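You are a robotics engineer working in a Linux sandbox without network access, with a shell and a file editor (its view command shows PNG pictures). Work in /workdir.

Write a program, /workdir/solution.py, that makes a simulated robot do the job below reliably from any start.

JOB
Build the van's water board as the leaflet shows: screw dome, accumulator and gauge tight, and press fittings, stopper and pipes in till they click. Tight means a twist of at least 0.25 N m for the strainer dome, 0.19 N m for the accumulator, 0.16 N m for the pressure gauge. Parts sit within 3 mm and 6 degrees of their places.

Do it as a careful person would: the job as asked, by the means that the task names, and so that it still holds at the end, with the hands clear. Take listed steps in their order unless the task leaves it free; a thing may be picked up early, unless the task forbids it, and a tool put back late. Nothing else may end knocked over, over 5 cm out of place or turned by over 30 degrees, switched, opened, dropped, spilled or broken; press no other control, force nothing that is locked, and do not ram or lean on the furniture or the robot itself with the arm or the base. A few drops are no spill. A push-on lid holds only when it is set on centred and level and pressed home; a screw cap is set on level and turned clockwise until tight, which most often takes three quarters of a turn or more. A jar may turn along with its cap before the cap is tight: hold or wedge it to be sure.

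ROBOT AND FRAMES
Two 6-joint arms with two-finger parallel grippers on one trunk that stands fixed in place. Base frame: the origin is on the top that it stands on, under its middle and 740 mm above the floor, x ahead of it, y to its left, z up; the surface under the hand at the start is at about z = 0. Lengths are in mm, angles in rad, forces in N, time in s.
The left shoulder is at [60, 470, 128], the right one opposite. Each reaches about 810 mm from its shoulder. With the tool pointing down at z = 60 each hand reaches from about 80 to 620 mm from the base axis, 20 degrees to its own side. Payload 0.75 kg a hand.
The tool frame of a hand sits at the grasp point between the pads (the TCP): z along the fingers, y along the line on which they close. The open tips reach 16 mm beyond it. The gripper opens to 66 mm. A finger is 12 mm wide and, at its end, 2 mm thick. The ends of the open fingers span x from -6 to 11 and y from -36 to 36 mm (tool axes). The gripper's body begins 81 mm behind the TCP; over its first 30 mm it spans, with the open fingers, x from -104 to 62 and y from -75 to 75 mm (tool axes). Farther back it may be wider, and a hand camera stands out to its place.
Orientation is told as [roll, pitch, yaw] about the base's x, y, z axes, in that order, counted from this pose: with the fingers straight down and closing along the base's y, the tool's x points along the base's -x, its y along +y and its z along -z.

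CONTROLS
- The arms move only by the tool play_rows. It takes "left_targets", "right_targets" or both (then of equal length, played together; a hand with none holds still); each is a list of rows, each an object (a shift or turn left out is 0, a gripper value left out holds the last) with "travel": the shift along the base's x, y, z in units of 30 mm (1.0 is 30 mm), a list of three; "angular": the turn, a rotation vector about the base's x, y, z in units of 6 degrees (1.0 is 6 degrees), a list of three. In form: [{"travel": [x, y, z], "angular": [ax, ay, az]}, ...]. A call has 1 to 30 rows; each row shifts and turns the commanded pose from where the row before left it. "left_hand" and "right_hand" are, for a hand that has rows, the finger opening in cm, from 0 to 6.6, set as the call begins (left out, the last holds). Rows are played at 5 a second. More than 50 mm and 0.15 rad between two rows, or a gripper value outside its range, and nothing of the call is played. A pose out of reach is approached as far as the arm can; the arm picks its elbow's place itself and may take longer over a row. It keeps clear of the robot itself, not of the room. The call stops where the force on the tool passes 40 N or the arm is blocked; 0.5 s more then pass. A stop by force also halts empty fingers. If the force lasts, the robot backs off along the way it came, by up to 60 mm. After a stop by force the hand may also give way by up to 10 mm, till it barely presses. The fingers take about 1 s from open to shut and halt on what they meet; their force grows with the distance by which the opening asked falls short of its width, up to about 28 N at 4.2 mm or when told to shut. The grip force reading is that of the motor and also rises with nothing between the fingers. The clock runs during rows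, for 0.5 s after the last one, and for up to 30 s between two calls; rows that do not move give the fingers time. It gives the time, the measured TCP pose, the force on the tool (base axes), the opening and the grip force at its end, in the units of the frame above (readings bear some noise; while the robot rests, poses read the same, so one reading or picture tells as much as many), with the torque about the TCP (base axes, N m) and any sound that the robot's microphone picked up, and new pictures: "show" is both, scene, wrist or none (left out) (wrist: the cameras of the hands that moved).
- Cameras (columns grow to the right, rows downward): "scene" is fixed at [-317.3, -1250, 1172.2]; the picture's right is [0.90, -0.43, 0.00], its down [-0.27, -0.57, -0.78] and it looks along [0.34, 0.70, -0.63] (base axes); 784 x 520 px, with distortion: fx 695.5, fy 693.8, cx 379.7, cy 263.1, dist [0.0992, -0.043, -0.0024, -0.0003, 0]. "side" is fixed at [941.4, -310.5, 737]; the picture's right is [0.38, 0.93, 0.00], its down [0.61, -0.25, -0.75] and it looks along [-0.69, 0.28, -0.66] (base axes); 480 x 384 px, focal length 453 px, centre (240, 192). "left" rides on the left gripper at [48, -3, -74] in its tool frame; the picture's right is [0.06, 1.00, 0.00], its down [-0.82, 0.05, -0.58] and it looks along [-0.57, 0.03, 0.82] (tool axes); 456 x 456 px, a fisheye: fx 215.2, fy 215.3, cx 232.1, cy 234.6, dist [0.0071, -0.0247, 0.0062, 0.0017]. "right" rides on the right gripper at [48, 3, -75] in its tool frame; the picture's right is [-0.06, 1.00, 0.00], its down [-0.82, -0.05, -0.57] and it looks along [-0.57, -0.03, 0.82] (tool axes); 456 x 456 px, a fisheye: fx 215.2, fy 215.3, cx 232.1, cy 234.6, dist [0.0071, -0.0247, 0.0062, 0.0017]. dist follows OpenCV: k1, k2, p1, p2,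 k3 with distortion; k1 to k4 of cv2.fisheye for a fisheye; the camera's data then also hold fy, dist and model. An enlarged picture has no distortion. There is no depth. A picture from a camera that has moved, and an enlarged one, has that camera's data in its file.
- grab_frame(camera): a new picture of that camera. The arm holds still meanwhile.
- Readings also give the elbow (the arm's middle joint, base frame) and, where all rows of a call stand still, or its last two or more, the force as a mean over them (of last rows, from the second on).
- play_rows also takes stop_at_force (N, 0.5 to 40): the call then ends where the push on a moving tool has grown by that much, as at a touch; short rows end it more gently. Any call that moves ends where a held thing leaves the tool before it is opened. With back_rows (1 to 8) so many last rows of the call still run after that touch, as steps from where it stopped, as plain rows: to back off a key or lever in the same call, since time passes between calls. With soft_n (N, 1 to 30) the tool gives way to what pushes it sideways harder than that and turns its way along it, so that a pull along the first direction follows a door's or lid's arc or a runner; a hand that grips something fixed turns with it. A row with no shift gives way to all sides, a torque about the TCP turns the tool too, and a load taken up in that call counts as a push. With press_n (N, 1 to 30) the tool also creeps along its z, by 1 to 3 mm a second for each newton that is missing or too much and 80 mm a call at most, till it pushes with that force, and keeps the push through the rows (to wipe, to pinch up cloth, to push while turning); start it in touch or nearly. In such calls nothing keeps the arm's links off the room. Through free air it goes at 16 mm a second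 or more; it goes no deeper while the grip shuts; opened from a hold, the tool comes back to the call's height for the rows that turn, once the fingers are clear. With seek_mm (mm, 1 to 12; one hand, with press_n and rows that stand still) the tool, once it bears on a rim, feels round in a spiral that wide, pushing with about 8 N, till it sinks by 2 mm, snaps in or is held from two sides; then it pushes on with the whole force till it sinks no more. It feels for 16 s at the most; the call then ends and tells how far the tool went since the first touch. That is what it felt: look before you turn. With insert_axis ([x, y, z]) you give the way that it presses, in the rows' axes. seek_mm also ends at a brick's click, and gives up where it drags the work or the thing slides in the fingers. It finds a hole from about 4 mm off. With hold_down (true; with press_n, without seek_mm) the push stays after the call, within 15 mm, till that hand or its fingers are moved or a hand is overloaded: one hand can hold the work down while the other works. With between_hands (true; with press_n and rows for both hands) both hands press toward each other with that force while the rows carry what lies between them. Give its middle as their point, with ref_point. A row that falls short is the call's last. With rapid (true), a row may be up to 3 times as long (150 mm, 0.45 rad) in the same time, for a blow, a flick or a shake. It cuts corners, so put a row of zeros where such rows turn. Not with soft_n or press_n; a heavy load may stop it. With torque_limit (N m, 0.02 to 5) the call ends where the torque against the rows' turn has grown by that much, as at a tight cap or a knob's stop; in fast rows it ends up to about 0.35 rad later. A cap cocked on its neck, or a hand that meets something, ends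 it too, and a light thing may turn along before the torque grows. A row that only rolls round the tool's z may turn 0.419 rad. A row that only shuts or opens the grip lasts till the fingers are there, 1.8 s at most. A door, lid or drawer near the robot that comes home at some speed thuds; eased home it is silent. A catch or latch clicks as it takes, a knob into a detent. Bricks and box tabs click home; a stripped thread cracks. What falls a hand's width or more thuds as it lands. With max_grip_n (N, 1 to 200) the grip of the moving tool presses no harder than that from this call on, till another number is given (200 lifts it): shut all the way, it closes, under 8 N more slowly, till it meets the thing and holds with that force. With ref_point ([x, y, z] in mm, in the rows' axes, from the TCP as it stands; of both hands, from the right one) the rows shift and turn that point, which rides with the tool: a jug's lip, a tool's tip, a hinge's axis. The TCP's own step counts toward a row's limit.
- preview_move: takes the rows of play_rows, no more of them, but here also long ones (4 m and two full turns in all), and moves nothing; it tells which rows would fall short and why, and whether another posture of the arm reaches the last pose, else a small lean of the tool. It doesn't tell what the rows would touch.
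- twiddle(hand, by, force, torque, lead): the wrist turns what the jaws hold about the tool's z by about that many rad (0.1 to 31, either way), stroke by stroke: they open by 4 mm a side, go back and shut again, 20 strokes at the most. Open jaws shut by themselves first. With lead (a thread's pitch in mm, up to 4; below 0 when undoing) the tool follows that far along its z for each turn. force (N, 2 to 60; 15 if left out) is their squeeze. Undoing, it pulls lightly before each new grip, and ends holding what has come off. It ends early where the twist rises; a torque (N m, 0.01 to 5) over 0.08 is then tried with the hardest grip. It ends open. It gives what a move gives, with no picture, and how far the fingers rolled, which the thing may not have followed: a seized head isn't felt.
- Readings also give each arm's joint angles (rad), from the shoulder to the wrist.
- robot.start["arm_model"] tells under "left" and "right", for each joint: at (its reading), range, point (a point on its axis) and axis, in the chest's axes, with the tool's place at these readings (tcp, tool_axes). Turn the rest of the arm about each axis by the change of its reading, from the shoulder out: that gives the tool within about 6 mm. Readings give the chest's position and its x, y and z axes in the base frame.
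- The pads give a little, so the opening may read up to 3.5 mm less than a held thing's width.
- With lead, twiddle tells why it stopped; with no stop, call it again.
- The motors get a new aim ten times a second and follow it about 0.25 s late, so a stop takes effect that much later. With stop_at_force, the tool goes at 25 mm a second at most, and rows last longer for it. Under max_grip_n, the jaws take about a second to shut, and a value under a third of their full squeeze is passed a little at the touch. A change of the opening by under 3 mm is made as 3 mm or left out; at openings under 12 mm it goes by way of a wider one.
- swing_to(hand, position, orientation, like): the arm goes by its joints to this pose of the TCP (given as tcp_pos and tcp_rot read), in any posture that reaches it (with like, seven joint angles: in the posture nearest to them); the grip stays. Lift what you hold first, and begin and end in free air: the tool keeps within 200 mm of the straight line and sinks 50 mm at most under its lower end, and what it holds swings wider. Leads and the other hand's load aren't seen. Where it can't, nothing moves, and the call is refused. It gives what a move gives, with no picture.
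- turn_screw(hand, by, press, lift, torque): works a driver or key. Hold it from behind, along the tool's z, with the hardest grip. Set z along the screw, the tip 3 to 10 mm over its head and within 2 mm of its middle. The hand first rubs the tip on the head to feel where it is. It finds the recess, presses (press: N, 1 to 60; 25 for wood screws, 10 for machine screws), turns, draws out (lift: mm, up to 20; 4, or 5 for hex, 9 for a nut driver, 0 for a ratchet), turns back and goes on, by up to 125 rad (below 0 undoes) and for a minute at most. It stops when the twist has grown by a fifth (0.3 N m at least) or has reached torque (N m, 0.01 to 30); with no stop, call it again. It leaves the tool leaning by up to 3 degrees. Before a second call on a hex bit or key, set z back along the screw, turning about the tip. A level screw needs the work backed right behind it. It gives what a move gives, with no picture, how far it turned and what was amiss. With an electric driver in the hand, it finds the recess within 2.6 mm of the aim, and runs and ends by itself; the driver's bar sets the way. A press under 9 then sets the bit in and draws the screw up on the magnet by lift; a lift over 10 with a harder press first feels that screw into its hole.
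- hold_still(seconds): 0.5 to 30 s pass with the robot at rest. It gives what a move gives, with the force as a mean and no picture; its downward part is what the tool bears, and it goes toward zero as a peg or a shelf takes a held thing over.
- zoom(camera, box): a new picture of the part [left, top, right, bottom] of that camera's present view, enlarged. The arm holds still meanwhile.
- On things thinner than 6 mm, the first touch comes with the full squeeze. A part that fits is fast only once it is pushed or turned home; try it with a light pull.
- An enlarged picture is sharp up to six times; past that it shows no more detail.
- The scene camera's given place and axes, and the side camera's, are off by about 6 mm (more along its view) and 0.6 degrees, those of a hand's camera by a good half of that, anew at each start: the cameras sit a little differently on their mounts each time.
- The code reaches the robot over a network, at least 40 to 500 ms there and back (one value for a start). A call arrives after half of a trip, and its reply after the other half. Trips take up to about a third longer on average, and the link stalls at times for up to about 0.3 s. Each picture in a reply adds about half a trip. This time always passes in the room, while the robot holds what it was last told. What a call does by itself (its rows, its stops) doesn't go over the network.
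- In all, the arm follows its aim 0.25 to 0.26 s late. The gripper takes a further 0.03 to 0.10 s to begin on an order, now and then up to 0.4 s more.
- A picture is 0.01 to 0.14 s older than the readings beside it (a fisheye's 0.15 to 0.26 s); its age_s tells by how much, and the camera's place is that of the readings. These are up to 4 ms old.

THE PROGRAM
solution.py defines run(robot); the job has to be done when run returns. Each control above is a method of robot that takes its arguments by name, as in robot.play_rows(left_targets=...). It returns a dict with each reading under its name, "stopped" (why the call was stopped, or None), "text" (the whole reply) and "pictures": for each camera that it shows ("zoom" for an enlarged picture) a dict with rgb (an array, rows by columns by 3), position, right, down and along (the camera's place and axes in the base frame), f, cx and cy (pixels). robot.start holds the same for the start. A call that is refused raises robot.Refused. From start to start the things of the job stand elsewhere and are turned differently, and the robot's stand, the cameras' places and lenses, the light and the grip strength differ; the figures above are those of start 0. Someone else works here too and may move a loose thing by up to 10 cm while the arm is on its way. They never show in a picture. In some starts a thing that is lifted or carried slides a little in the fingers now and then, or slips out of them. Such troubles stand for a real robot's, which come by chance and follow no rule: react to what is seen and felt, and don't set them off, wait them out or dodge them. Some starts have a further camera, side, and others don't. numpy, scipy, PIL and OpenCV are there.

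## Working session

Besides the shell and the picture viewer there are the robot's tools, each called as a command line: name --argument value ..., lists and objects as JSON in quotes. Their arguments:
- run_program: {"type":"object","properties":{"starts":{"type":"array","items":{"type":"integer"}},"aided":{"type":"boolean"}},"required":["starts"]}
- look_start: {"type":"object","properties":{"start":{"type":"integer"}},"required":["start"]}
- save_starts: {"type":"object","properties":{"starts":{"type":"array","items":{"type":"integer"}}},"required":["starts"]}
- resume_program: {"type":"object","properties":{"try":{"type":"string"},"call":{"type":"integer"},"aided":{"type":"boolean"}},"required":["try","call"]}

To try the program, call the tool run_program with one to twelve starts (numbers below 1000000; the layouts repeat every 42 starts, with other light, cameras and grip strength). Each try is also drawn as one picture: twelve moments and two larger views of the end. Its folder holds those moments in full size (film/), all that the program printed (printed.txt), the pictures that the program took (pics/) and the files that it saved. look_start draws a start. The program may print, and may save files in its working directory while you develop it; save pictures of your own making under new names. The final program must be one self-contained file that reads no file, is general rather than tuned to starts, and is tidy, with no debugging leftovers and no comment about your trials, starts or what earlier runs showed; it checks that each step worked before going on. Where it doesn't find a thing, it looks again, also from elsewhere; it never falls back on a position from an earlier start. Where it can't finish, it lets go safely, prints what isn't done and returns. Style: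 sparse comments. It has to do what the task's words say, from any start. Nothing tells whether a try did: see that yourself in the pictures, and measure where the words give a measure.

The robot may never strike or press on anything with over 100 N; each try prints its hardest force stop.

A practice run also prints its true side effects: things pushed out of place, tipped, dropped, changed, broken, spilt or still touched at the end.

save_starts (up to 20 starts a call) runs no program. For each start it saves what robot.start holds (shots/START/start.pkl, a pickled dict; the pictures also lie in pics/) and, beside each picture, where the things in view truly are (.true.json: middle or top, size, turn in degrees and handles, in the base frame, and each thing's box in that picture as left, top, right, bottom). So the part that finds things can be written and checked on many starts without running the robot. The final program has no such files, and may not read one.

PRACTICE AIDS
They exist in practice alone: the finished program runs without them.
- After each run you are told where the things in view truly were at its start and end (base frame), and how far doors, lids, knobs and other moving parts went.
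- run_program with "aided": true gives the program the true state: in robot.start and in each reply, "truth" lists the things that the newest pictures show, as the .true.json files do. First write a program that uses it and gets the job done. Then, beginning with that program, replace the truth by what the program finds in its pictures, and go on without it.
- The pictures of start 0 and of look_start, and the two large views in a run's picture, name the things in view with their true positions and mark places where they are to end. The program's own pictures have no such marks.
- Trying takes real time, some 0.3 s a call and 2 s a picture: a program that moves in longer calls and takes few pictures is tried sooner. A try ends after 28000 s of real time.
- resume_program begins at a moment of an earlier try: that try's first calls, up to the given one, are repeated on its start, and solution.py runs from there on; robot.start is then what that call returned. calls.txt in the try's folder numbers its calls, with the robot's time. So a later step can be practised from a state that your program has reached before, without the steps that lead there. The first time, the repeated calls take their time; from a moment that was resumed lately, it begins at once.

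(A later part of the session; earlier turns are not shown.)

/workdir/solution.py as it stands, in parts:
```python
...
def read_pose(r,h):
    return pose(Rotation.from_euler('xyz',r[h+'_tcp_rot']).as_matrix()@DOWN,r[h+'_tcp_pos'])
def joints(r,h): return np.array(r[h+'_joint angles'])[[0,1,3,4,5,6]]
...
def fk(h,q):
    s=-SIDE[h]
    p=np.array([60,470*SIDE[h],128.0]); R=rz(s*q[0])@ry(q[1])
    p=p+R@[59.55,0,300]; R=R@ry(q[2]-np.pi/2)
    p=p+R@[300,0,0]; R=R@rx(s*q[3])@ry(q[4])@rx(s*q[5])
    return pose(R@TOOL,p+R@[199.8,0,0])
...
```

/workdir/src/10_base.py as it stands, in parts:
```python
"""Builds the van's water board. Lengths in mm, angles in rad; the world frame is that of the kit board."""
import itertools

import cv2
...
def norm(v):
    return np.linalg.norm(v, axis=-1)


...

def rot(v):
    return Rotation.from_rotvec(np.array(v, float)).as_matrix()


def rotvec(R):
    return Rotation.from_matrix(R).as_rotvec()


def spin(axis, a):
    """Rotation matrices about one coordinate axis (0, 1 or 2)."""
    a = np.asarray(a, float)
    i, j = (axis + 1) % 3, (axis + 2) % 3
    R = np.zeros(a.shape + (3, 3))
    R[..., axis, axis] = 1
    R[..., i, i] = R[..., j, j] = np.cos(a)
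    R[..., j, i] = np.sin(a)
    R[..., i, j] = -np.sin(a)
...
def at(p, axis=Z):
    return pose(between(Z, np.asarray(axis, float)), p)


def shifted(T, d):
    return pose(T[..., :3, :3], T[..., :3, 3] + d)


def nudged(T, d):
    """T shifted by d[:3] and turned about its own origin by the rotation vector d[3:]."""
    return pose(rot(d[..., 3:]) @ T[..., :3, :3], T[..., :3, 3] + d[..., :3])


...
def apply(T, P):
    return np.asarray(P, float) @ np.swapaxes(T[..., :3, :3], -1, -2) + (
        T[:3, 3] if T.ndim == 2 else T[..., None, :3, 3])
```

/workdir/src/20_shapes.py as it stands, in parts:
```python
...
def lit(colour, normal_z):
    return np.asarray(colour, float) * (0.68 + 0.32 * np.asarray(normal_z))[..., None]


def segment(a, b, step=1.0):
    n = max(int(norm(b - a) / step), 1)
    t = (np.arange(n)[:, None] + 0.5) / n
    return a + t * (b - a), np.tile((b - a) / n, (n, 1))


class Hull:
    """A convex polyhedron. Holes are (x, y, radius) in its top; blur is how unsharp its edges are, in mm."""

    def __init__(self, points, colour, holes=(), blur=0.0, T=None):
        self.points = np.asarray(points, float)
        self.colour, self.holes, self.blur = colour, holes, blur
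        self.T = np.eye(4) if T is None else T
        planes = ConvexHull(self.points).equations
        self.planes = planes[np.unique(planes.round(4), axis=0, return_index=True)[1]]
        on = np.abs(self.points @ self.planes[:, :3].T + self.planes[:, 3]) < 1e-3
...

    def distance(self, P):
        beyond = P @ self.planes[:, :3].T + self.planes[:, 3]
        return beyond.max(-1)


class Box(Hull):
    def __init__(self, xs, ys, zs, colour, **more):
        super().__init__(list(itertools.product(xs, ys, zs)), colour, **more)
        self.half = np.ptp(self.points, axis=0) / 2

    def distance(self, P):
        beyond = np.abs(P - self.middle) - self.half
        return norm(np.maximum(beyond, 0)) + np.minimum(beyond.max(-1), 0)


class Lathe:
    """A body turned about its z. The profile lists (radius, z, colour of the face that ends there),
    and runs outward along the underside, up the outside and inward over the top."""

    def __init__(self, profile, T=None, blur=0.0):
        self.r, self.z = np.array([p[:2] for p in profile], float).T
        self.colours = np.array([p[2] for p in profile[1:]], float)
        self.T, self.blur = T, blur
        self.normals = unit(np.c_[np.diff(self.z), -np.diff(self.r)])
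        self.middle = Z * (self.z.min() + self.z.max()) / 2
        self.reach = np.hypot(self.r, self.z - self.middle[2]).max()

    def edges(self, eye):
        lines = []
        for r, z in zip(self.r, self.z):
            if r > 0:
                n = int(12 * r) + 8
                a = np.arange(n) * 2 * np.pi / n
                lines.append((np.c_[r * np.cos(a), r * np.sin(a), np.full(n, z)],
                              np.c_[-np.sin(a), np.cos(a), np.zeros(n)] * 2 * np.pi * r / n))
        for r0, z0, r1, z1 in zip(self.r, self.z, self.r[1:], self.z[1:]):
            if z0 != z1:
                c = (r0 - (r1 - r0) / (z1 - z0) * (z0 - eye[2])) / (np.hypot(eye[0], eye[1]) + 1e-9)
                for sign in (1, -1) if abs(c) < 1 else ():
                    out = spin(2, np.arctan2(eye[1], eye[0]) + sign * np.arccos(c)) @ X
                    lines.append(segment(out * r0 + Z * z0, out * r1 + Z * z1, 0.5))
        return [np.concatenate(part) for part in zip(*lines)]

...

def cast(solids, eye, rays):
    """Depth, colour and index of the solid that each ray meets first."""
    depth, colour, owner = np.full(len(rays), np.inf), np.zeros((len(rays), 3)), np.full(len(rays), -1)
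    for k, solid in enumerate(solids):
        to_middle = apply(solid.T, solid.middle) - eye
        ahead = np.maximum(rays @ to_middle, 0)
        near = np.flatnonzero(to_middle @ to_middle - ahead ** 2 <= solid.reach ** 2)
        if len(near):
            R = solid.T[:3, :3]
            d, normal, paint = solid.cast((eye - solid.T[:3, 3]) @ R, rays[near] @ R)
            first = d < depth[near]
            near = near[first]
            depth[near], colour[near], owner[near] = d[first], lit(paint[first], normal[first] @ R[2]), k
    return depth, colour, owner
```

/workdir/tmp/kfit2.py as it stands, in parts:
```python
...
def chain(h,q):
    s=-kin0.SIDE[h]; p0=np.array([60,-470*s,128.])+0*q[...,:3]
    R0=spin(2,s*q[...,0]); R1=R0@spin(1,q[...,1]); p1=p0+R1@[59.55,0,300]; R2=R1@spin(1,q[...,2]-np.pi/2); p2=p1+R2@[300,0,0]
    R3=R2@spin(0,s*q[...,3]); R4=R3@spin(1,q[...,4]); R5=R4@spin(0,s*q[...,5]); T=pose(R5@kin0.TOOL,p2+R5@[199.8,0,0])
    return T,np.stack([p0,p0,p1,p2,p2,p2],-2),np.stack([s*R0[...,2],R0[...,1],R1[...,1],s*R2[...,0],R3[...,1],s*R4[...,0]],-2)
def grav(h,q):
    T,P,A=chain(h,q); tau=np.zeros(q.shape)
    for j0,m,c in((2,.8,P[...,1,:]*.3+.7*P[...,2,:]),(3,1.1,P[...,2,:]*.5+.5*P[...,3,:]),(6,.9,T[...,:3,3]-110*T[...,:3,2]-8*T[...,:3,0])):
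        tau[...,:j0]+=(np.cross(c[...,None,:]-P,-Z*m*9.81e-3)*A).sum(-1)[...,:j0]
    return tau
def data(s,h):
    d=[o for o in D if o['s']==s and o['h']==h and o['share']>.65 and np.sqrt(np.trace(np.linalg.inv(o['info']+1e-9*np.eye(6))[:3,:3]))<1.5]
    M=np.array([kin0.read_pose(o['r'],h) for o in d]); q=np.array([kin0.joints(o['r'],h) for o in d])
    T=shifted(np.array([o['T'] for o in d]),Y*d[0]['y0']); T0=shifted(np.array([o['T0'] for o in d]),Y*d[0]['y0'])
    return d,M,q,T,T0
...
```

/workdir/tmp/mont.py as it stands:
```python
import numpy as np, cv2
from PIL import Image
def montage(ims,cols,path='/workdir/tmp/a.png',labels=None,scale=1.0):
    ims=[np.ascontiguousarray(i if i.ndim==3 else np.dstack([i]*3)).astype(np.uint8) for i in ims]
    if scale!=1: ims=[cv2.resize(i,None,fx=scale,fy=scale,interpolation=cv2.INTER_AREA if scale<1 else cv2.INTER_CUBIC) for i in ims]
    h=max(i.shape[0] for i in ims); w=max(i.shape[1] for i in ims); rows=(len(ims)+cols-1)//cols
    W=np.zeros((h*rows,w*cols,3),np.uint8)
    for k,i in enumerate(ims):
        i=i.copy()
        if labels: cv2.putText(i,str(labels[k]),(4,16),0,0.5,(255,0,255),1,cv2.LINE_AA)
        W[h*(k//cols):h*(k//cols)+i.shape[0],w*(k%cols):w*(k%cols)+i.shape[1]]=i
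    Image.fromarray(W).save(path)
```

```bash
cd /workdir && sed -n '/^def run/,$p' runs/007_start4/solution.py; cat > tmp/db.py <<'E'
import sys; sys.path[:0]=['tmp','src']
import pickle,numpy as np,kin0
from kfit2 import grav
np.set_printoptions(linewidth=200,suppress=True,precision=0)
truth,log=pickle.load(open(f'runs/007_start5/log.pkl','rb'))
h='left'; p=None
for qc,r in log[:24]:
    if not qc: continue
    q=kin0.joints(r,h)
    if p is not None: print((qc[h]-q)*1e3,(qc[h]-p)*100,(kin0.fk(h,qc[h])-kin0.read_pose(r,h))[:3,3],r['t'])
    p=qc[h]
print(r['text'])
E
python tmp/db.py; cat tmp/follow.py
```

```text
def run(robot):
    m=Mover(robot); LOG=[]; t0=time.time()
    truth=robot.start['truth']
    rng=np.random.default_rng(int(robot.start['left_tcp_pos'][1]*10))
    B=np.array([[x,y,z,1] for x in (-104,-20,62) for y in(-75,0,75) for z in(-81,-150)]+[[0,y,16,1] for y in (-36,36)])
    tall=[t['centre'] for t in truth if t['name']=='accumulator' and t['tilt']<30]
    def free(h,q,inner):
        P=(fk(h,q)@B.T).T
        ok=P[:,2].min()>(110 if h=='right' else 90) and (P[:,0]-0.5*P[:,2]).max()<460 and P[:,0].min()>80
        for c in tall: ok&=not np.any((np.hypot(P[:,0]-c[0],P[:,1]-c[1])<90)&(P[:,2]<170))
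        return ok
    def sample(h,inner):
        for it in range(100000):
            p=np.array([rng.uniform(170,480),SIDE[h]*(rng.uniform(-70,180) if inner else rng.uniform(260,460)),rng.uniform(105,200) if rng.random()<.7 else rng.uniform(200,280)])
            az=np.arctan2(p[1]-470*SIDE[h],p[0]-60)+rng.uniform(-1.3,1.3)
            q=ik(h,pose(tool(az,rng.uniform(-.5,.9),rng.uniform(-3.1,3.1) if rng.random()<.5 else rng.uniform(-.5,.5)),p))
            if q is None or q[4]<.35 or abs(q[3])>1.4 or abs(q[5])>2.8 or q[4]>2.1 or q[2]<.4 or q[2]>2.5: continue
            q0=m.q[h]
            if all(free(h,q0+(q-q0)*k/8,inner) for k in range(1,9)): return q
        return m.q[h]
    m.q={h:ik(h,m.cmd[h]) for h in SIDE}
    LOG.append((dict(m.q),robot.start))
    def go(**k):
        r=jgo(m,**k); LOG.append((dict(m.q),r))
    for w in (0,2.4,4.5,6.6):
        go(left=m.q['left'],right=m.q['right'],left_hand=w,right_hand=w,still=7,show='wrist')
    go(right=sample('right',False))
    for i in range(32):
        if i==16: go(left=sample('left',False))
        go(left=sample('left',i<16),right=sample('right',i>=16),show='wrist',still=4)
    for j in range(3):
        for sg in (1,-1):
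            for k in range(6): go(left=m.q['left']+sg*0.003*(j+1),right=m.q['right']+sg*0.003*(j+1),still=1,show='wrist' if k==5 else 'none')
    pickle.dump((truth,LOG),open('log.pkl','wb'))
    print(time.time()-t0)
[ 1.  1.  0. -2.  1.  1.] [0. 0. 0. 0. 0. 0.] [ 0. -0. -0.] 3.0
[ 1.  1.  0. -2. -1.  1.] [0. 0. 0. 0. 0. 0.] [ 0. -0. -0.] 5.7
[-1.  1. -2.  2.  4.  1.] [0. 0. 0. 0. 0. 0.] [-0.  0.  0.] 8.4
[-1.  1. -2.  2. -1.  1.] [0. 0. 0. 0. 0. 0.] [-0. -1.  0.] 11.1
[-1.  1.  0.  2. -1.  1.] [0. 0. 0. 0. 0. 0.] [-0. -1. -0.] 15.6
[  6. -20.  10. -20. -36.   4.] [  -2.   -3.   57.   17.  -61. -188.] [ 4. -3.  6.] 20.8
[  7.  -4.   3. -27. -28.  26.] [-25.  30. -49.  -8.  -9.  39.] [ 4. -2.  3.] 24.9
[ 13. -18.  -4. -14.  -2.  -2.] [ 23. -22.  -6.  30.  83.  50.] [-4.  0.  8.] 29.6
[  3. -30.  24.   4. -49.  -2.] [   3.  -13.   58.  -45.  -31. -246.] [-0. -3.  2.] 34.7
[  0. -26.  41. -14. -55.  19.] [-15.  30. -51. -26.  11. 101.] [4. 0. 0.] 40.0
[ 19. -10.   7. -22. -13.  27.] [ 27. -53.  50.  34. -36. 151.] [-3. -1.  2.] 44.7
[ -0. -21.  36. -17. -52.   2.] [  -6.   24.  -39.  -22.   38. -151.] [ 5. -1. -1.] 48.4
[  6. -10.  -8. -38.  -6.  39.] [-34.  -3.  34.  16. -94. 159.] [ 3. -0.  9.] 52.9
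[ 19.  -4.  16. -19. -40.  15.] [ 28. -62.  78.  44. -13. -75.] [-1. -2. -3.] 55.8
[  4.   3.  12. -19. -56.   8.] [ -4.  30. -18. -32.  29. -89.] [ 6. -5. -4.] 60.5
[ -2.  28. -57.   6.  25.  -5.] [  21.   68. -107.  -64.   45.  297.] [ 2. -5.  2.] 66.1
[  6. -29.  15. -24. -31.  14.] [ -44.  -11.   25.   66.  -44. -219.] [ 3. -1. 12.] 70.5
[ -5. -12.  -3.  23. -19. -22.] [ 57. -35.  65. -90. -57. 324.] [-0. -2.  7.] 75.3
[  1. -28.  39.  -4. -45. -27.] [ -50.   41.  -88.  168.  103. -408.] [ 2. -1.  3.] 83.5
[-16.   8.   5.  77.  11. -83.] [ -2. -57. 110.  20. -85. 318.] [ 2. -2.  1.] 90.3
[  1.  16. -28.   1.  12.  -4.] [  31.   33.  -82. -138.   76.  -33.] [ 1. -4.  0.] 94.7
[-22.  18.   9.  25. -33. -17.] [-48. -76. 106.  33. -13.  71.] [ 3. -3. -6.] 98.0
[ -9. -16.  28.   8. -53.  -5.] [ -46.   46.  -77.   -4.   22. -458.] [ 3.  1. -2.] 105.8
t: 105.8
left_tcp_pos: [432.0, 398.3, 223.2]
left_tcp_rot: [-0.021, 0.024, -2.685]
left_wrist_force: [-6.7, 0.9, -3.7]
left_mean force: [-6.89, 0.68, -3.63]
left_torque: [-0.07, -0.05, 0.05]
left_grip_width: 65.9
left_grasp_force: 0.1
left_joint angles: [0.208, 0.059, 0.0, 1.515, -0.031, 1.56, -2.477]
left_elbow: [135.8, 454.0, 424.1]
right_tcp_pos: [237.9, -7.9, 179.4]
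right_tcp_rot: [0.085, -0.167, 1.536]
right_wrist_force: [-4.5, -10.1, -2.9]
right_mean force: [-4.47, -10.12, -3.48]
right_torque: [0.01, -0.08, -0.09]
right_grip_width: 65.9
right_grasp_force: 0.1
right_joint angles: [1.147, 0.394, 0.0, 1.199, 0.143, 1.428, -0.41]
right_elbow: [129.9, -314.9, 381.9]
left joints allow a turn about the tool's z of: [0.524, -5.411]
right joints allow a turn about the tool's z of: [3.316, -2.618]
chest position: [-0.0, -0.0, 128.2]
chest axes: [[1.0, 0.0, 0.0], [0.0, 1.0, 0.0], [0.0, 0.0, 1.0]]
import sys,pickle; sys.path[:0]=['tmp','src']
from kin0 import *
np.set_printoptions(linewidth=200,suppress=True)
def jac(h,q):
    T=fk(h,q); J=np.zeros((6,6))
    for j in range(6):
        d=np.zeros(6); d[j]=1e-6; U=fk(h,q+d); J[:3,j]=(U[:3,3]-T[:3,3])/1e-3; J[3:,j]=rotvec(U[:3,:3]@T[:3,:3].T)/1e-6
    return J
for h in SIDE:
  for s in (4,5,8,12,20,39):
    t,L=pickle.load(open(f'runs/007_start{s}/log.pkl','rb'))
    E=[];TA=[];G=[];D=[]
    for i in range(7,len(L)):
        q=joints(L[i][1],h); J=jac(h,q); E.append(L[i][0][h]-q); r=L[i][1]; D.append(np.sign(L[i][0][h]-L[i-1][0][h]))
        TA.append(-J.T@np.r_[r.get(h+'_mean force',r[h+'_wrist_force']),r[h+'_torque']]); G.append(J[2])
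    E,TA,G,D=map(np.array,(E,TA,G,D)); o=[]
    for j in range(6):
        A=np.c_[TA[:,j],G[:,j],np.ones(len(E))]; k=np.linalg.lstsq(A,E[:,j],rcond=1e-4)[0]; o.append(f'{(k*1e3).round(0)} {np.std(E[:,j]-A@k)*1e3:.1f}/{np.std(E[:,j])*1e3:.1f}')
    print(h[0],s,' '.join(o))
print(np.c_[E*1e3,TA*100,D][:20].round(0))
```

```bash
cd /workdir && cat > tmp/db.py <<'E'
import sys; sys.path[:0]=['tmp','src']
import pickle,numpy as np,kin0
np.set_printoptions(linewidth=200,suppress=True,precision=4)
truth,log=pickle.load(open(f'runs/007_start5/log.pkl','rb'))
h='left'
for qc,r in log[:8]:
    p=r['pictures'].get(h,{})
    print(r[h+'_tcp_pos'],r[h+'_tcp_rot'],kin0.fk(h,kin0.joints(r,h))[:3,3].round(1),r[h+'_joint angles'],p.get('position'),p.get('along'),p.get('age_s'),r[h+'_wrist_force'])
print(log[0][1]['arm_model']['left'])
E
python tmp/db.py; python tmp/follow.py | head -12
```

```text
[280.2, 70.1, 265.1] [0.018, 0.01, -0.007] [280.7  70.6 265.1] [1.066, 0.403, 0.0, 0.883, 0.0, 1.876, 1.059] [232.9  66.6 340.4] [ 0.5658  0.0436 -0.8234] 0.222 [0.7, 0.4, -0.2]
[280.1, 70.2, 265.3] [0.018, 0.01, -0.007] [280.4  70.3 265.7] [1.066, 0.403, 0.0, 0.881, 0.002, 1.876, 1.059] [232.8  66.6 340.7] [ 0.5653  0.0432 -0.8237] 0.214 [-1.3, 2.7, -1.1]
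[279.9, 70.4, 265.3] [0.019, 0.011, -0.007] [280.3  70.6 265.7] [1.066, 0.403, 0.0, 0.881, 0.002, 1.878, 1.059] [232.7  66.8 340.7] [ 0.5647  0.0443 -0.8241] 0.23 [-1.8, 0.9, -1.8]
[280.7, 69.7, 264.8] [0.018, 0.007, -0.007] [280.5  69.9 265.1] [1.068, 0.403, 0.0, 0.883, -0.002, 1.873, 1.059] [233.4  66.2 340.2] [ 0.5688  0.0433 -0.8213] 0.213 [1.0, -2.0, 0.0]
[280.4, 70.7, 265.0] [0.021, 0.008, -0.007] [280.   70.7 265.2] [1.068, 0.403, 0.0, 0.883, -0.002, 1.878, 1.059] [233.1  66.7 340.4] [ 0.5669  0.0469 -0.8225] 0.22 [-1.1, 3.6, -2.3]
[280.3, 70.6, 265.2] [0.021, 0.008, -0.007] [280.1  70.5 265.7] [1.068, 0.403, 0.0, 0.881, -0.002, 1.878, 1.059] None None None [-1.8, 2.3, -3.0]
[260.9, 52.6, 108.9] [-0.122, -0.14, -1.806] [261.2  52.8 109.2] [1.042, 0.389, 0.0, 1.443, 0.192, 1.299, -0.824] [280.7 107.7 176.4] [-0.2238 -0.6484 -0.7277] 0.238 [4.4, -8.9, -0.1]
[460.4, 29.2, 119.9] [0.031, -0.335, -1.232] [460.6  29.3 120. ] [0.796, 0.672, 0.0, 0.956, 0.119, 1.197, -0.459] [432.6  93.4 174.6] [ 0.3244 -0.7462 -0.5814] 0.227 [-6.3, 6.5, -0.1]
{'at': [1.06727, 0.40317, 0.0, 0.88296, 0.0007, 1.87605, 1.05976], 'range': [[-3.05433, 3.05433], [-1.81514, 1.22173], [0.0, 0.0], [0.03491, 3.10669], [-3.05433, 3.05433], [-1.8326, 2.19911], [-3.05433, 3.05433]], 'point': [[60.0, 470.0, -48.0], [60.0, 470.0, 0.0], [60.0, 470.0, 0.0], [143.2, 318.9, 252.6], [235.8, 150.8, 308.8], [282.1, 66.8, 336.9], [281.0, 68.6, 232.2]], 'axis': [[0.0, 0.0, -1.0], [0.8759, 0.4825, 0.0], [0.0, 0.0, 0.0], [0.8759, 0.4825, 0.0], [-0.4631, 0.8406, -0.2809], [0.876, 0.4823, -0.0007], [0.0106, -0.0177, 0.9998]], 'slides': [False, False, False, False, False, False, False], 'tcp': [280.1, 70.3, 137.2], 'tool_axes': [[-0.9999, 0.0069, 0.0099], [0.0071, 0.9998, 0.0176], [-0.0098, 0.0177, -0.9998]]}
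l 4 [ 7. -0. 16.] 10.9/11.3 [ 6. 66. 24.] 11.8/14.0 [  1. 100.  42.] 17.6/18.8 [  5. -90. -23.] 18.3/18.9 [  6.  34. -26.] 16.2/17.4 [46. -0. 29.] 21.4/21.9
l 5 [ 4. -0. 11.] 10.2/10.3 [ 7. 32.  8.] 11.3/12.8 [  2. 119.  45.] 13.2/14.2 [  3.  -2. -11.] 15.1/15.2 [   0. -132.  -37.] 16.8/17.3 [32.  0. 11.] 16.9/17.2
l 8 [ 6.  0. -6.] 14.4/14.6 [ 3. 13.  7.] 12.6/12.9 [ 6. 90. 38.] 11.8/16.0 [ 9. -8.  8.] 17.6/17.8 [  -5. -217.  -34.] 15.0/17.9 [24. -0. -7.] 18.4/18.5
l 12 [ 5.  0. -0.] 10.3/10.5 [ 5. 12. 13.] 14.3/15.1 [  5. 217.  83.] 12.4/19.3 [-12. 183.  14.] 25.9/27.2 [  -1. -210.  -31.] 14.2/19.6 [ 22.  -0. -17.] 27.8/27.8
l 20 [ 4.  0. -2.] 9.9/10.1 [ 8. 24.  9.] 9.4/11.7 [  2. 104.  32.] 12.3/13.6 [ -3. -96.   0.] 12.2/13.6 [  3. -87. -11.] 14.7/15.2 [29.  0. -1.] 9.9/10.2
l 39 [ 5. -0.  4.] 7.5/7.9 [ 8. 49. 23.] 9.1/12.2 [   2. -116.  -31.] 14.7/15.9 [16. 48. -8.] 12.5/13.1 [  4. 193. -13.] 14.2/16.9 [19.  0.  3.] 13.4/13.5
r 4 [ 6. -0.  8.] 7.1/7.3 [ 6. 26.  3.] 11.2/13.3 [ 2. 92. 34.] 14.4/15.2 [ -4. -54. -16.] 12.1/12.3 [  3. -53. -17.] 14.7/15.2 [52. -0. 14.] 11.1/12.1
r 5 [1. 0. 5.] 7.2/7.2 [ 6. 71. 21.] 11.2/15.9 [ 1. 30. 25.] 14.1/14.4 [ 24. 144. -13.] 14.1/16.3 [  2.   3. -16.] 11.4/11.6 [23.  0. 12.] 13.4/13.6
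r 8 [2. 0. 2.] 5.7/5.8 [  5. -16.  -4.] 9.9/11.1 [  3. 159.  43.] 12.8/13.9 [14. 13. -4.] 8.5/9.1 [  2. -82.  -6.] 14.6/15.1 [51.  0.  4.] 7.5/8.6
r 12 [ 2.  0. -0.] 7.5/7.5 [ 5. 17.  5.] 11.2/12.4 [ 4. 95. 15.] 13.1/15.3 [  6. -77.  -3.] 9.6/10.5 [ -2. -63.   2.] 13.4/13.7 [29.  0.  1.] 10.3/10.5
r 20 [0. 0. 9.] 7.6/7.6 [ 9. 52. 17.] 11.7/14.9 [  2. -19.   7.] 15.5/15.9 [  6. -43. -15.] 9.7/10.1 [  2.  36. -26.] 15.0/15.3 [26.  0. 17.] 8.9/9.0
r 39 [ 7. -0.  6.] 8.3/8.7 [ 7. 21.  2.] 10.9/12.7 [ 2. 70. 34.] 11.0/11.9 [ -6.  55. -13.] 14.7/15.0 [  1.  28. -24.] 13.8/13.8 [58.  0.  6.] 11.8/13.2
```

```bash
cd /workdir && cat tmp/loc1.py tmp/grip.py; python - <<'E'
import pickle
print({k:round(float(v),1) for k,v in pickle.load(open('tmp/P1.pkl','rb')).items()})
import sys; sys.path[:0]=['tmp']
from mont import montage
ims=[]
for s,h,i in ((4,'left',24),(5,'left',27),(8,'left',30),(12,'left',26),(20,'right',9),(39,'right',10)):
    t,L=pickle.load(open(f'runs/007_start{s}/log.pkl','rb')); ims.append(L[i][1]['pictures'][h]['rgb'])
montage(ims,3)
E
```

```text
from geo import *
S=build(P0); scene=list(S.values()); sol=[v for k,v in S.items() if k not in('table','board')]
OUT=[]
for s in map(int,sys.argv[2:]):
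    t,L=pickle.load(open(f'runs/007_start{s}/log.pkl','rb'))
    y0=[a for a in t if a['name']=='water kit board'][0]['centre'][1]
    for h in ('left','right'):
        mx=np.percentile([L[i][1]['pictures'][h]['rgb'].max(-1) for i in range(6,len(L)) if h in L[i][1]['pictures']],60,axis=0)
        mask=cv2.erode((mx>65).astype(np.uint8),np.ones((5,5))).astype(np.float32)
        sh=[]
        for i in range(4,len(L)):
            if h not in L[i][1]['pictures']: continue
            v=View(L[i][1]['pictures'][h]); v.usable*=mask; v.T[1,3]-=y0; T0=v.T.copy(); t0=time.time()
            coarse(v,scene,[6,6,6,.05,.05,.05]); balance(v,scene); t1=time.time()
            share,info=locate_camera(v,sol,scene,np.diag(1/np.array([10,10,10,.05,.05,.05])**2),[10,6,3,2])
            sh.append(share); v.edges=None; v.rgb=np.clip(v.rgb,0,255).astype(np.uint8); v.usable=v.usable.astype(np.uint8)
            OUT.append(dict(s=s,h=h,i=i,v=v,T0=T0,share=share,info=info,y0=y0,r={k:x for k,x in L[i][1].items() if k!='pictures'},qc=L[i][0][h],qp=L[i-1][0][h]))
        print(s,h,(np.array(sh)*100).astype(int),round(t1-t0,2),round(time.time()-t1,2),flush=True)
pickle.dump(OUT,open(sys.argv[1],'wb'))
from kfit2 import *
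L=pickle.load(open('runs/010_start5/log.pkl','rb')); x,mount,y0=calib(5,'left'); FT=pickle.load(open('tmp/fixT.pkl','rb'))
ims=[]; GV=[]
for k,(tag,r,p) in enumerate(L[:4]):
    if tag!='grip': continue
    T=shifted(chain('left',kin0.joints(r,'left')+x[:6])[0],x[12:15]-Y*y0); v=View(p); v.T=inv(T)@FT[5,'scene']; GV.append((v,r['left_grip_width']))
    ax=1 if abs(v.eye[0])>abs(v.eye[1]) else 0
    a=np.arange(-130,130,1/3); z=np.arange(-230,30,1/3); P=a[None,:,None]*np.eye(3)[ax]+z[:,None,None]*Z
    im=(np.clip(sample(v.rgb,v.project(P))/255,0,1)**.6*255).astype(np.uint8)
    for g in range(-220,140,20):
        for gz in range(-220,40,20): cv2.circle(im,((g+130)*3,(gz+230)*3),1,(255,0,0),-1)
        cv2.putText(im,str(g),((g+130)*3-12,775),0,.4,(255,0,0)); cv2.putText(im,str(g),(0,(g+230)*3+3),0,.4,(255,0,0))
    ims.append(im); print(v.eye.round())
if __name__=='__main__':
    montage(ims,2)
    montage([l[2]['rgb'] for l in L[4:-2]],4,'tmp/b.png')
{'bx0': 190.0, 'bx1': 470.0, 'by0': -430.0, 'by1': 430.0, 'bz': 9.0, 'lx0': 386.9, 'lx1': 433.1, 'ly0': 224.9, 'ly1': 380.1, 'rz': 29.0, 'lh0': 250.0, 'lh1': 355.0, 'lhx': 410.0, 'lr0': 10.7, 'lr1': 7.1, 'px0': 364.9, 'px1': 395.1, 'py0': -390.1, 'py1': -210.0, 'fx0': 249.9, 'fx1': 280.1, 'fy0': -413.1, 'fy1': -197.0, 'fhx': 265.0, 'fh0': -215.0, 'fhd': 60.0, 'fr': 6.5, 'wx0': 250.8, 'wx1': 429.3, 'wy0': -159.7, 'wy1': 159.7, 'wz': 27.0, 'kx0': 278.0, 'kx1': 310.0, 'ky0': -135.0, 'ky1': 135.0, 'kz': 55.0, 'hx': 294.0, 'hy': -0.0, 'hd': 72.0, 'hr': 6.3, 'ax': 382.0, 'ay': 0.0, 'az': 54.9, 'aR': 17.9, 'ar': 10.4, 'gx': 382.0, 'gy': -105.0, 'gz': 54.9, 'gR': 12.9, 'gr': 6.9, 'sx': 382.0, 'sy': 108.0, 'sz': 61.0, 'sz1': 48.8, 'sR': 27.9, 'sN': 20.2, 'sr': 15.5, 'tz': 38.2, 'tr': 5.9, 'tx': 382.0, 'ty': -150.0, 'cx0': 267.3, 'cx1':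 271.8, 'cw': 21.2, 'r0': 309.1, 'r1': 341.0, 'ry0': 220.1, 'ry1': 279.7, 'rw': 2.8}
```

View /workdir/tmp/a.png

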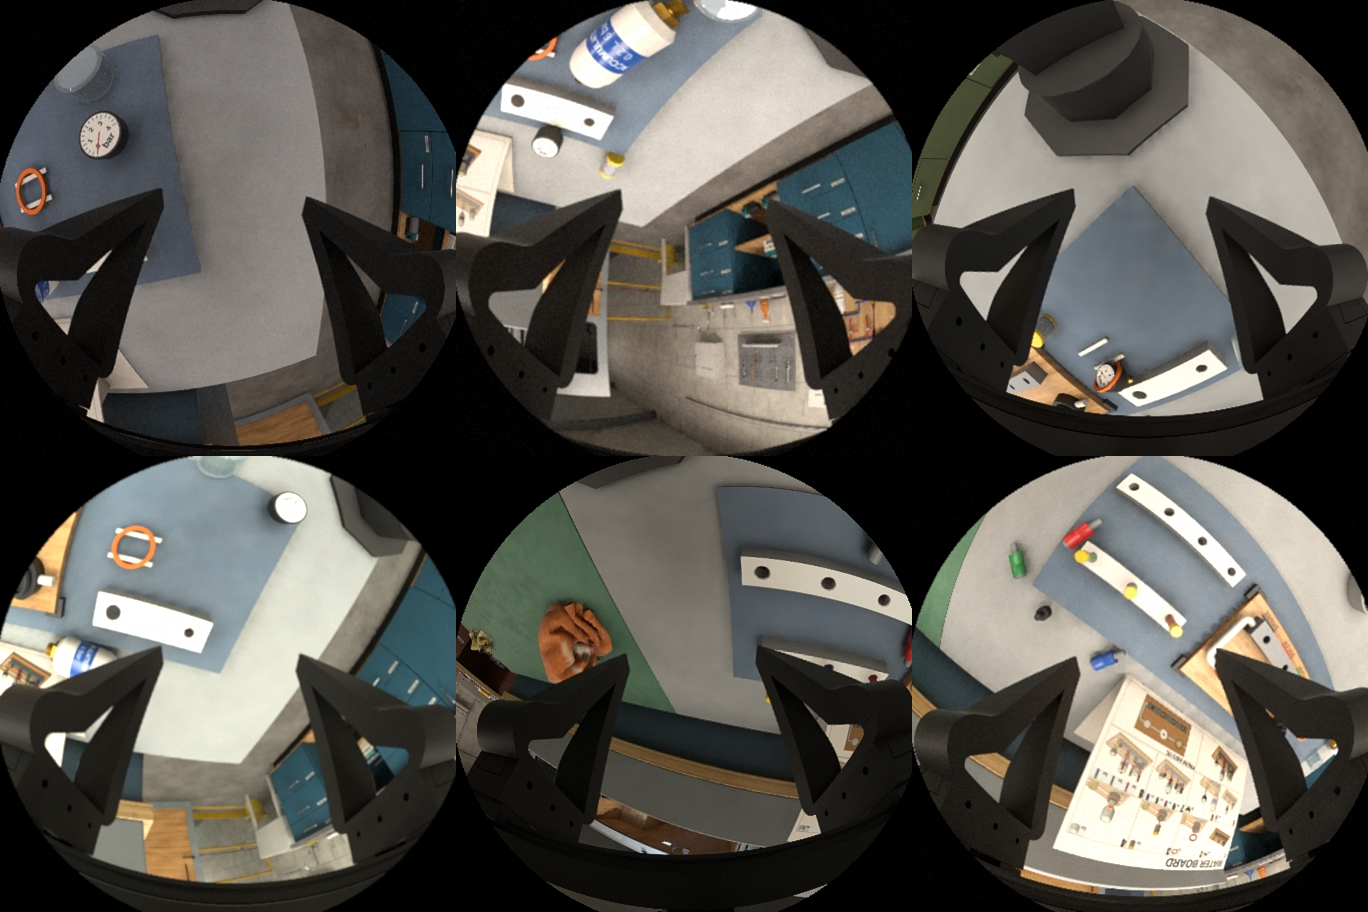

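```bash
cd /workdir && cat > tmp/kfit3.py <<'E'
from kfit2 import *
for s in (4,5,8,12,20,39):
    for h in ('left','right'):
        d,M,q,T,T0=data(s,h); mount=(inv(M)@T0); m=nudged(mount[0],gap(mount,mount[0]).mean(0)); tau=grav(h,q)
        qp=np.array([least_squares(lambda a:np.r_[gap(chain(h,a)[0],Mi)*[1,1,1,100,100,100],(a-qi)*10],qi).x for Mi,qi in zip(M,q)])
        print(s,h[0],gap(mount,m).std(0)[:3].round(2),((qp-q).std(0)*1e3).round(1),end=' ')
        for qq in (q,qp,(q+qp)/2):
            def res(x):
                P=shifted(chain(h,qq+x[:6]+tau*np.r_[0,x[15:19],0])[0],x[12:15])@nudged(np.eye(4),x[6:12])
                return np.r_[(gap(T@inv(m),P)*[1,1,1,300,300,300]).ravel(),x*np.r_[[10]*6,.1,.1,.1,30,30,30,.1,.1,.1,[10]*4]]
            r=least_squares(res,np.zeros(19),loss='soft_l1',x_scale='jac'); e=r.fun[:-19].reshape(-1,6)/[1,1,1,.3,.3,.3]
            print((np.median(abs(e),0)*1.48).round(1),end=' ')
        print((r.x[15:]*1e3).round())
E
OMP_NUM_THREADS=1 python tmp/kfit3.py
```

```text
4 l [0.3  0.23 0.17] [0.7 1.1 1.3 1.1 1.  1.3] [0.4 0.4 0.5 1.4 1.8 1.4] [0.4 0.2 0.4 1.6 1.1 1.6] [0.3 0.3 0.4 1.4 1.1 1.3] [ 0. -4. -4.  1.]
4 r [0.22 0.27 0.21] [0.6 1.  1.5 1.  1.3 1.4] [0.4 0.3 0.4 1.9 2.  2.1] [0.3 0.3 0.5 2.3 1.6 2.6] [0.3 0.3 0.5 2.4 1.3 2.2] [-0. -4. -4. -2.]
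5 l [0.25 0.22 0.17] [0.7 1.  1.  1.  1.1 1. ] [0.4 0.3 0.6 1.1 2.2 0.9] [0.3 0.3 0.3 1.  1.3 0.9] [0.3 0.4 0.5 0.9 1.8 0.6] [ 0.  2. -3. -4.]
5 r [0.27 0.33 0.17] [1.  0.8 1.3 1.1 1.2 1. ] [0.3 0.3 0.5 1.3 1.  1.4] [0.3 0.2 0.3 1.  1.2 1.2] [0.3 0.2 0.4 1.2 1.  1.4] [ 0.  1. -2. -4.]
8 l [0.31 0.21 0.18] [0.6 1.  1.8 1.4 1.2 1. ] [0.4 0.5 0.7 1.4 1.9 2. ] [0.5 0.4 0.8 1.8 1.7 1.3] [0.3 0.4 0.7 1.7 2.  1.5] [-0.  1. -6. -3.]
8 r [0.25 0.23 0.18] [0.8 0.8 0.9 1.3 0.9 1.2] [0.6 0.4 0.7 2.3 2.4 1.1] [0.6 0.4 0.6 2.2 2.4 1.5] [0.6 0.4 0.6 2.2 2.4 1.3] [ 1.  5. -1. -1.]
12 l [0.31 0.22 0.15] [0.7 1.  1.3 1.  1.1 1.1] [0.4 0.4 0.7 2.1 1.7 1.6] [0.2 0.3 0.6 1.7 1.  1.1] [0.3 0.3 0.7 1.9 1.2 1.3] [ 0. -0. -8. -2.]
12 r [0.34 0.26 0.2 ] [0.6 0.8 1.  1.2 1.1 1.2] [0.4 0.5 0.7 2.7 1.7 1.4] [0.5 0.5 0.6 2.8 1.8 1.1] [0.4 0.4 0.7 2.7 1.7 1.3] [ 1.  1. -4. -6.]
20 l [0.23 0.22 0.18] [0.7 0.8 1.1 1.1 1.  1.1] [0.2 0.4 0.3 1.2 1.  1.2] [0.2 0.3 0.2 1.1 1.2 1.5] [0.1 0.3 0.3 1.1 1.  1.3] [-0. -0. -4. -3.]
20 r [0.29 0.22 0.17] [0.7 0.9 0.8 1.1 1.2 0.8] [0.4 0.4 0.7 1.  1.5 1.4] [0.3 0.3 0.7 1.1 2.1 1.4] [0.3 0.3 0.7 1.  1.5 1.7] [ 0.  4. -4. -8.]
39 l [0.26 0.21 0.13] [0.7 0.8 1.1 0.9 1.  1. ] [0.3 0.2 0.4 1.5 2.2 1.3] [0.3 0.2 0.2 1.  0.9 1. ] [0.3 0.2 0.3 1.1 1.4 1.1] [ 0.  0.  1. -2.]
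39 r [0.36 0.27 0.18] [0.6 0.8 0.9 0.9 1.  1.1] [0.3 0.3 0.3 1.1 2.2 1.6] [0.2 0.2 0.2 0.8 1.7 1. ] [0.3 0.2 0.3 1.  1.9 1. ] [ 0. -2. -2.  2.]
```

```bash
cd /workdir && rm tmp/P.pkl && mv src/kin0.py tmp/ && python - <<'E'
import re
p='src/10_base.py'; s=open(p).read()
s=s.replace("import itertools\n","import copy\nimport itertools\n")
s=s.replace('''def rot(v):
    return Rotation.from_rotvec(np.array(v, float)).as_matrix()


def rotvec(R):
    return Rotation.from_matrix(R).as_rotvec()
''','''def rot(v):
    v = np.array(v, float)
    return Rotation.from_rotvec(v.reshape(-1, 3)).as_matrix().reshape(v.shape + (3,))


def rotvec(R):
    return Rotation.from_matrix(R.reshape(-1, 3, 3)).as_rotvec().reshape(R.shape[:-1])


def grid(*axes):
    return np.stack(np.meshgrid(*axes, indexing="ij"), -1).reshape(-1, len(axes)).astype(float)


def compass(n):
    return np.arange(n) * 2 * np.pi / n
''')
open(p,'w').write(s)

p='src/20_shapes.py'; s=open(p).read()
s=s.replace('''class Hull:
''','''class Solid:
    """A shape with its pose T. Its skin is (points, normals, colours, areas) in its own frame."""

    def placed(self, T):
        other = copy.copy(self)
        other.T = T
        return other

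    @property
    def centre(self):
        return apply(self.T, self.middle)

    @property
    def axis(self):
        return self.T[:3, 2]


class Hull(Solid):
''')
s=s.replace('''    def distance(self, P):
        beyond = P @ self.planes[:, :3].T + self.planes[:, 3]
        return beyond.max(-1)
''','''    def distance(self, P):
        return (P @ self.planes[:, :3].T + self.planes[:, 3]).max(-1)

    def skin(self, step):
        span = np.arange(-self.reach, self.reach, step)
        points, normals = [], []
        for plane in self.planes:
            foot = self.middle - plane[:3] * (plane[:3] @ self.middle + plane[3])
            face = apply(at(foot, plane[:3]), grid(span, span, [0]))
            points.append(face[self.distance(face) < 1e-3])
            normals.append(np.tile(plane[:3], (len(points[-1]), 1)))
        points = np.concatenate(points)
        return points, np.concatenate(normals), np.tile(self.colour, (len(points), 1)), np.full(len(points), step ** 2)
''')
s=s.replace('''        return norm(np.maximum(beyond, 0)) + np.minimum(beyond.max(-1), 0)
''','''        distance = norm(np.maximum(beyond, 0)) + np.minimum(beyond.max(-1), 0)
        for x, y, radius in self.holes:
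            distance = np.maximum(distance, radius - np.hypot(P[..., 0] - x, P[..., 1] - y))
        return distance
''')
s=s.replace("class Lathe:","class Lathe(Solid):")
s=s.replace('''        self.reach = np.hypot(self.r, self.z - self.middle[2]).max()
''','''        self.reach = np.hypot(self.r, self.z - self.middle[2]).max()
        self.radius, self.length = self.r.max(), self.z.max()
        self.points = grid((-self.radius, self.radius), (-self.radius, self.radius), (self.z.min(), self.length))
''')
s=s.replace("a = np.arange(n) * 2 * np.pi / n","a = compass(n)")
s=s.replace('''

def cast(solids''','''
    def skin(self, step, rims=False):
        rings = []
        for k, (nr, nz) in enumerate(self.normals):
            ends = np.array([self.r[k:k + 2], self.z[k:k + 2]]).T
            spots, widths = segment(*ends, step)
            for r, z in np.r_[spots[:-1] + widths[:-1] / 2, ends[1:]] if rims else spots:
                a = compass(int(2 * np.pi * r / step) + 3) + len(rings)
                c, s, one = np.cos(a), np.sin(a), np.ones(len(a))
                rings.append((np.c_[r * c, r * s, z * one], np.c_[nr * c, nr * s, nz * one],
                              np.outer(one, self.colours[k]), one * 2 * np.pi * r * norm(widths[0]) / len(a)))
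        return [np.concatenate(part) for part in zip(*rings)]


def nearest(solids, P, cap):
    """The distance from each point to the nearest solid, as far as it is under cap."""
    flat = P.reshape(-1, 3)
    x, y, z = np.ascontiguousarray(flat.T)
    distance = np.full(len(flat), float(cap))
    lowest, highest = np.array([(v.min(), v.max()) for v in (x, y, z)]).T
    for solid in solids:
        corners = apply(solid.T, solid.points)
        low, high = corners.min(0) - cap, corners.max(0) + cap
        if (low < highest).all() and (high > lowest).all():
            near = np.flatnonzero((z < high[2]) & (z > low[2]) & (x > low[0]) & (x < high[0])
                                  & (y > low[1]) & (y < high[1]))
            local = (flat[near] - solid.T[:3, 3]) @ solid.T[:3, :3]
            distance[near] = np.minimum(distance[near], solid.distance(local))
    return distance.reshape(P.shape[:-1])


def cast(solids''')
open(p,'w').write(s)
E
cat > src/40_world.py <<'E'
# ---------------------------------------------------------------- the kit

BENCH, MAT, WOOD, GREY = (165, 163, 162), (105, 120, 140), (205, 158, 110), (150, 149, 150)
WHITE, BLACK, BRASS, YELLOW = (232, 228, 220), (62, 60, 60), (205, 160, 62), (225, 195, 60)
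BLUE, GREEN, RED, ORANGE, GLASS = (55, 90, 175), (55, 135, 75), (205, 55, 55), (220, 115, 55), (170, 195, 210)

MAT_TOP, RACK_TOP, PLATE_TOP, PORT_TOP = 9.0, 29.0, 27.0, 55.0
COLOURS = {"blue": BLUE, "green": GREEN, "red": RED}
PORTS = {"blue": (294, 108), "green": (294, 36), "red": (294, -36), "spare": (294, -108)}
STRAINER, TANK_BOSS, GAUGE_BOSS = (382, 108), (382, 0), (382, -105)


def drilled(xs, ys, zs, colour, holes, depth, wall):
    """A box and the linings of the chamfered holes in its top."""
    linings = [Lathe([(r + 1, 0), (r, -1, colour), (r, -depth, wall), (0, -depth, lit(wall, 0))], at([x, y, zs[1]]))
               for x, y, r in holes]
    return [Box(xs, ys, zs, colour, holes=[(x, y, r + 1) for x, y, r in holes])], linings


def boss(place, outer, inner):
    return Lathe([(outer, PLATE_TOP), (outer, PORT_TOP, (225, 150, 30)), (inner + 1, PORT_TOP, BRASS),
                  (inner, PORT_TOP - 1, BRASS), (inner, PORT_TOP - 14, (130, 75, 10)),
                  (0, PORT_TOP - 14, (110, 70, 10))], at([*place, 0]), blur=0.3)


TABLE = Box((-75, 725), (-600, 600), (-200, 0), BENCH)
BOARD = Box((190, 470), (-430, 430), (0, MAT_TOP - 0.02), (130, 105, 85))
DRILLED, LININGS = (sum(column, []) for column in zip(
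    drilled((387, 433), (225, 380), (MAT_TOP, RACK_TOP), WHITE, [(410, 250, 10.7), (410, 355, 7.1)], 19, (120, 115, 110)),
    drilled((250, 280), (-413, -197), (MAT_TOP, RACK_TOP), WHITE, [(265, -215 - 60 * k, 6.5) for k in range(4)], 19,
            (120, 115, 110)),
    drilled((365, 395), (-390, -210), (MAT_TOP, RACK_TOP), WHITE, [(380, -230 - 70 * k, 6.5) for k in range(3)], 19,
            (120, 115, 110)),
    drilled((278, 310), (-135, 135), (PLATE_TOP, PORT_TOP), GREY, [(*p, 6.3) for p in PORTS.values()], 16, (60, 60, 60))))
PAINT = [Box((190, 470), (-430, 430), (MAT_TOP - 0.02, MAT_TOP), MAT, blur=0.3)] + [
    Box((267.3, 271.8), (y - 21.2, y + 21.2), (PLATE_TOP, PLATE_TOP + 0.02), COLOURS.get(name, BLACK), blur=0.2)
    for name, (_, y) in PORTS.items()]
MANIFOLD = [
    Box((250.8, 429.3), (-159.7, 159.7), (MAT_TOP, PLATE_TOP), WOOD, blur=0.8),
    boss(TANK_BOSS, 17.9, 10.4),
    boss(GAUGE_BOSS, 12.9, 6.9),
    Lathe([(27.9, PLATE_TOP), (27.9, 48.8, BLACK), (20.2, 48.8, BLACK), (20.2, 61, (50, 50, 50)),
           (15.5, 61, (75, 73, 73)), (15.5, 51, (25, 25, 25)), (0, 51, BLACK)], at([*STRAINER, 0]), blur=0.2),
    Lathe([(0, -138), (6, -138, WHITE), (6, 160, WHITE), (0, 160, WHITE)], at([382, 0, 38.2], Y), blur=0.5),
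    Lathe([(6, 305), (6, 370, WHITE)], at([0, -150, 38.2], X), blur=0.5)]
RAILS = [Box((x - 2.9, x + 2.9), (220, 280), (MAT_TOP, 17), WHITE, blur=0.5) for x in (309, 341)]
STOPS = [Box(340 + sx * np.array(xs), sy * np.array(ys), (MAT_TOP, 19), BLACK)
         for sx in (1, -1) for sy in (1, -1) for xs, ys in (((91, 99), (137, 169)), ((67, 99), (161, 169)))]
WALL = Box((735, 900), (-900, 900), (0, 450), BENCH)

GROUND = [TABLE, BOARD] + DRILLED + MANIFOLD + RAILS + STOPS
SCENERY = GROUND + LININGS + PAINT
LANDMARKS = DRILLED + LININGS + PAINT + MANIFOLD + RAILS


class Part(Lathe):
    """A part of the kit, with its origin at the end that goes in. Its pose T is None until it is found.
    rests: the tilts at which it can lie; key: a colour that shows on it in any of them."""

    def __init__(self, name, profile, key, rests, opacity=1.0):
        super().__init__(profile)
        self.name, self.key, self.rests, self.opacity = name, key, np.radians(rests), opacity
        self.coat = self.skin(self.reach / 6)
        self.shell = self.skin(self.reach / 7, rims=True)[0]


def fitting(colour):
    c = COLOURS[colour]
    return Part(f"{colour} fitting", [(0, 0), (6, 0, GREY), (6, 16, GREY), (12, 16, c), (12, 56, c), (10, 56, c),
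                                      (10, 60, BLACK), (6.3, 60, BLACK), (6.3, 44, (30, 30, 30)), (0, 44, (30, 30, 30))],
                c, (90, 90, 90, 0, 180))


def pipe(colour):
    c = COLOURS[colour]
    return Part(f"{colour} pipe", [(0, 0), (6, 0, c), (6, 70, c), (7.5, 70, YELLOW), (7.5, 80, YELLOW), (0, 80, YELLOW)],
                YELLOW, (0, 0, 90))


def kit():
    return [
        Part("seal", [(22, 0), (27, 0, ORANGE), (27, 4, ORANGE), (22, 4, ORANGE), (22, 0, ORANGE)], ORANGE, (0, 0, 45, 80)),
        Part("screen", [(0, 0), (15, 0, YELLOW), (15, 6, YELLOW), (14.5, 6, YELLOW), (14.5, 38, GREY), (15, 38, YELLOW),
                        (15, 44, YELLOW), (0, 44, YELLOW)], YELLOW, (0, 90)),
        Part("dome", [(0, 0), (26, 0, GLASS), (26, 45, GLASS), (21, 50, GLASS), (0, 50, GLASS)], GLASS, (0, 0, 17, 90, 180), 0.5),
        Part("accumulator", [(0, 0), (10, 0, BRASS), (10, 12, BRASS), (13.5, 12, BRASS), (13.5, 19, BRASS), (19, 19, WHITE),
                             (25.5, 23, WHITE), (28, 29, WHITE), (28, 52, WHITE), (28, 84, BLUE), (28, 97.5, WHITE),
                             (25.5, 110, WHITE), (17, 117, WHITE), (4.5, 120.5, WHITE), (4.5, 129, BLACK),
                             (0, 129, BLACK)], BLUE, (0, 92, 92, 103)),
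        Part("gauge", [(0, 0), (6.5, 0, BRASS), (6.5, 12, BRASS), (8, 12, BRASS), (8, 24, BRASS), (21, 24, BLACK),
                       (21, 46, BLACK), (19, 46, BLACK), (0, 46, WHITE)], BLACK, (0, 58, 90, 180)),
        *map(fitting, COLOURS),
        Part("stopper", [(0, 0), (6, 0, BLACK), (6, 20, BLACK), (11, 20, BLACK), (11, 36, BLACK), (0, 36, BLACK)],
             BLACK, (90, 90, 180, 0)),
        *map(pipe, COLOURS)]


E
sed -i 's/^# -* pictures/&\n\nPIXEL_ORIGIN = 0.5\nFISHEYE_RIM = 1.085\nEDGE_WORTH = 0.1\n/' src/30_view.py
python - <<'E'
import sys,pickle; sys.path[:0]=['/workdir/tmp']
from mont import montage
L=pickle.load(open('/workdir/runs/010_start5/log.pkl','rb'))
print([l[0] for l in L])
for s in (38,39,5):
    L=pickle.load(open(f'/workdir/runs/006_start{s}/log.pkl','rb')); print(type(L),len(L),[ (type(l),l[0] if isinstance(l[0],str) else '') for l in L][:40])
E
sed -n '/^def run/,$p' runs/006_start5/solution.py
```

```text
['grip', 'grip', 'grip', 'grip', 'screen', 'screen', 'screen', 'screen', 'gauge', 'acc', 'dome', 'dome', 'scene', 'side']
<class 'tuple'> 2 [(<class 'list'>, ''), (<class 'list'>, '')]
<class 'tuple'> 2 [(<class 'list'>, ''), (<class 'list'>, '')]
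<class 'tuple'> 2 [(<class 'list'>, ''), (<class 'list'>, '')]
def run(robot):
    print(time.time())
    m=Mover(robot); LOG=[]
    truth=robot.start['truth']
    m.go(left=pose(tool(0,0),[300,380,260]),right=pose(tool(0.5,0),[200,-220,300]))
    for cam in ['scene','side']:
        p=robot.start['pictures'][cam]; H,W=p['rgb'].shape[:2]
        pts=[(t['name'],t['centre']) for t in truth if 'board' not in t['name'] and 'plate' not in t['name']]
        pts+=[('p',[x,y,30]) for x in (280,390) for y in (-150,-20,110)]
        for n,c in pts:
            u,v=project(p,c)
            try: r=robot.zoom(camera=cam,box=[int(u-W/12),int(v-H/12),int(u+W/12),int(v+H/12)])
            except robot.Refused as e: print(e); continue
            LOG.append((cam+' '+n,m.last,r['pictures']['zoom']))
        uv=project(p,[[x,y,z] for x in (190,470) for y in (-450,410) for z in (0,60)])
        r=robot.zoom(camera=cam,box=[int(a) for a in np.r_[np.maximum(uv.min(0),0),np.minimum(uv.max(0),[W,H])]])
        LOG.append((cam+' all',m.last,r['pictures']['zoom']))
    pickle.dump((truth,LOG),open('log.pkl','wb'))
    print(time.time())
```

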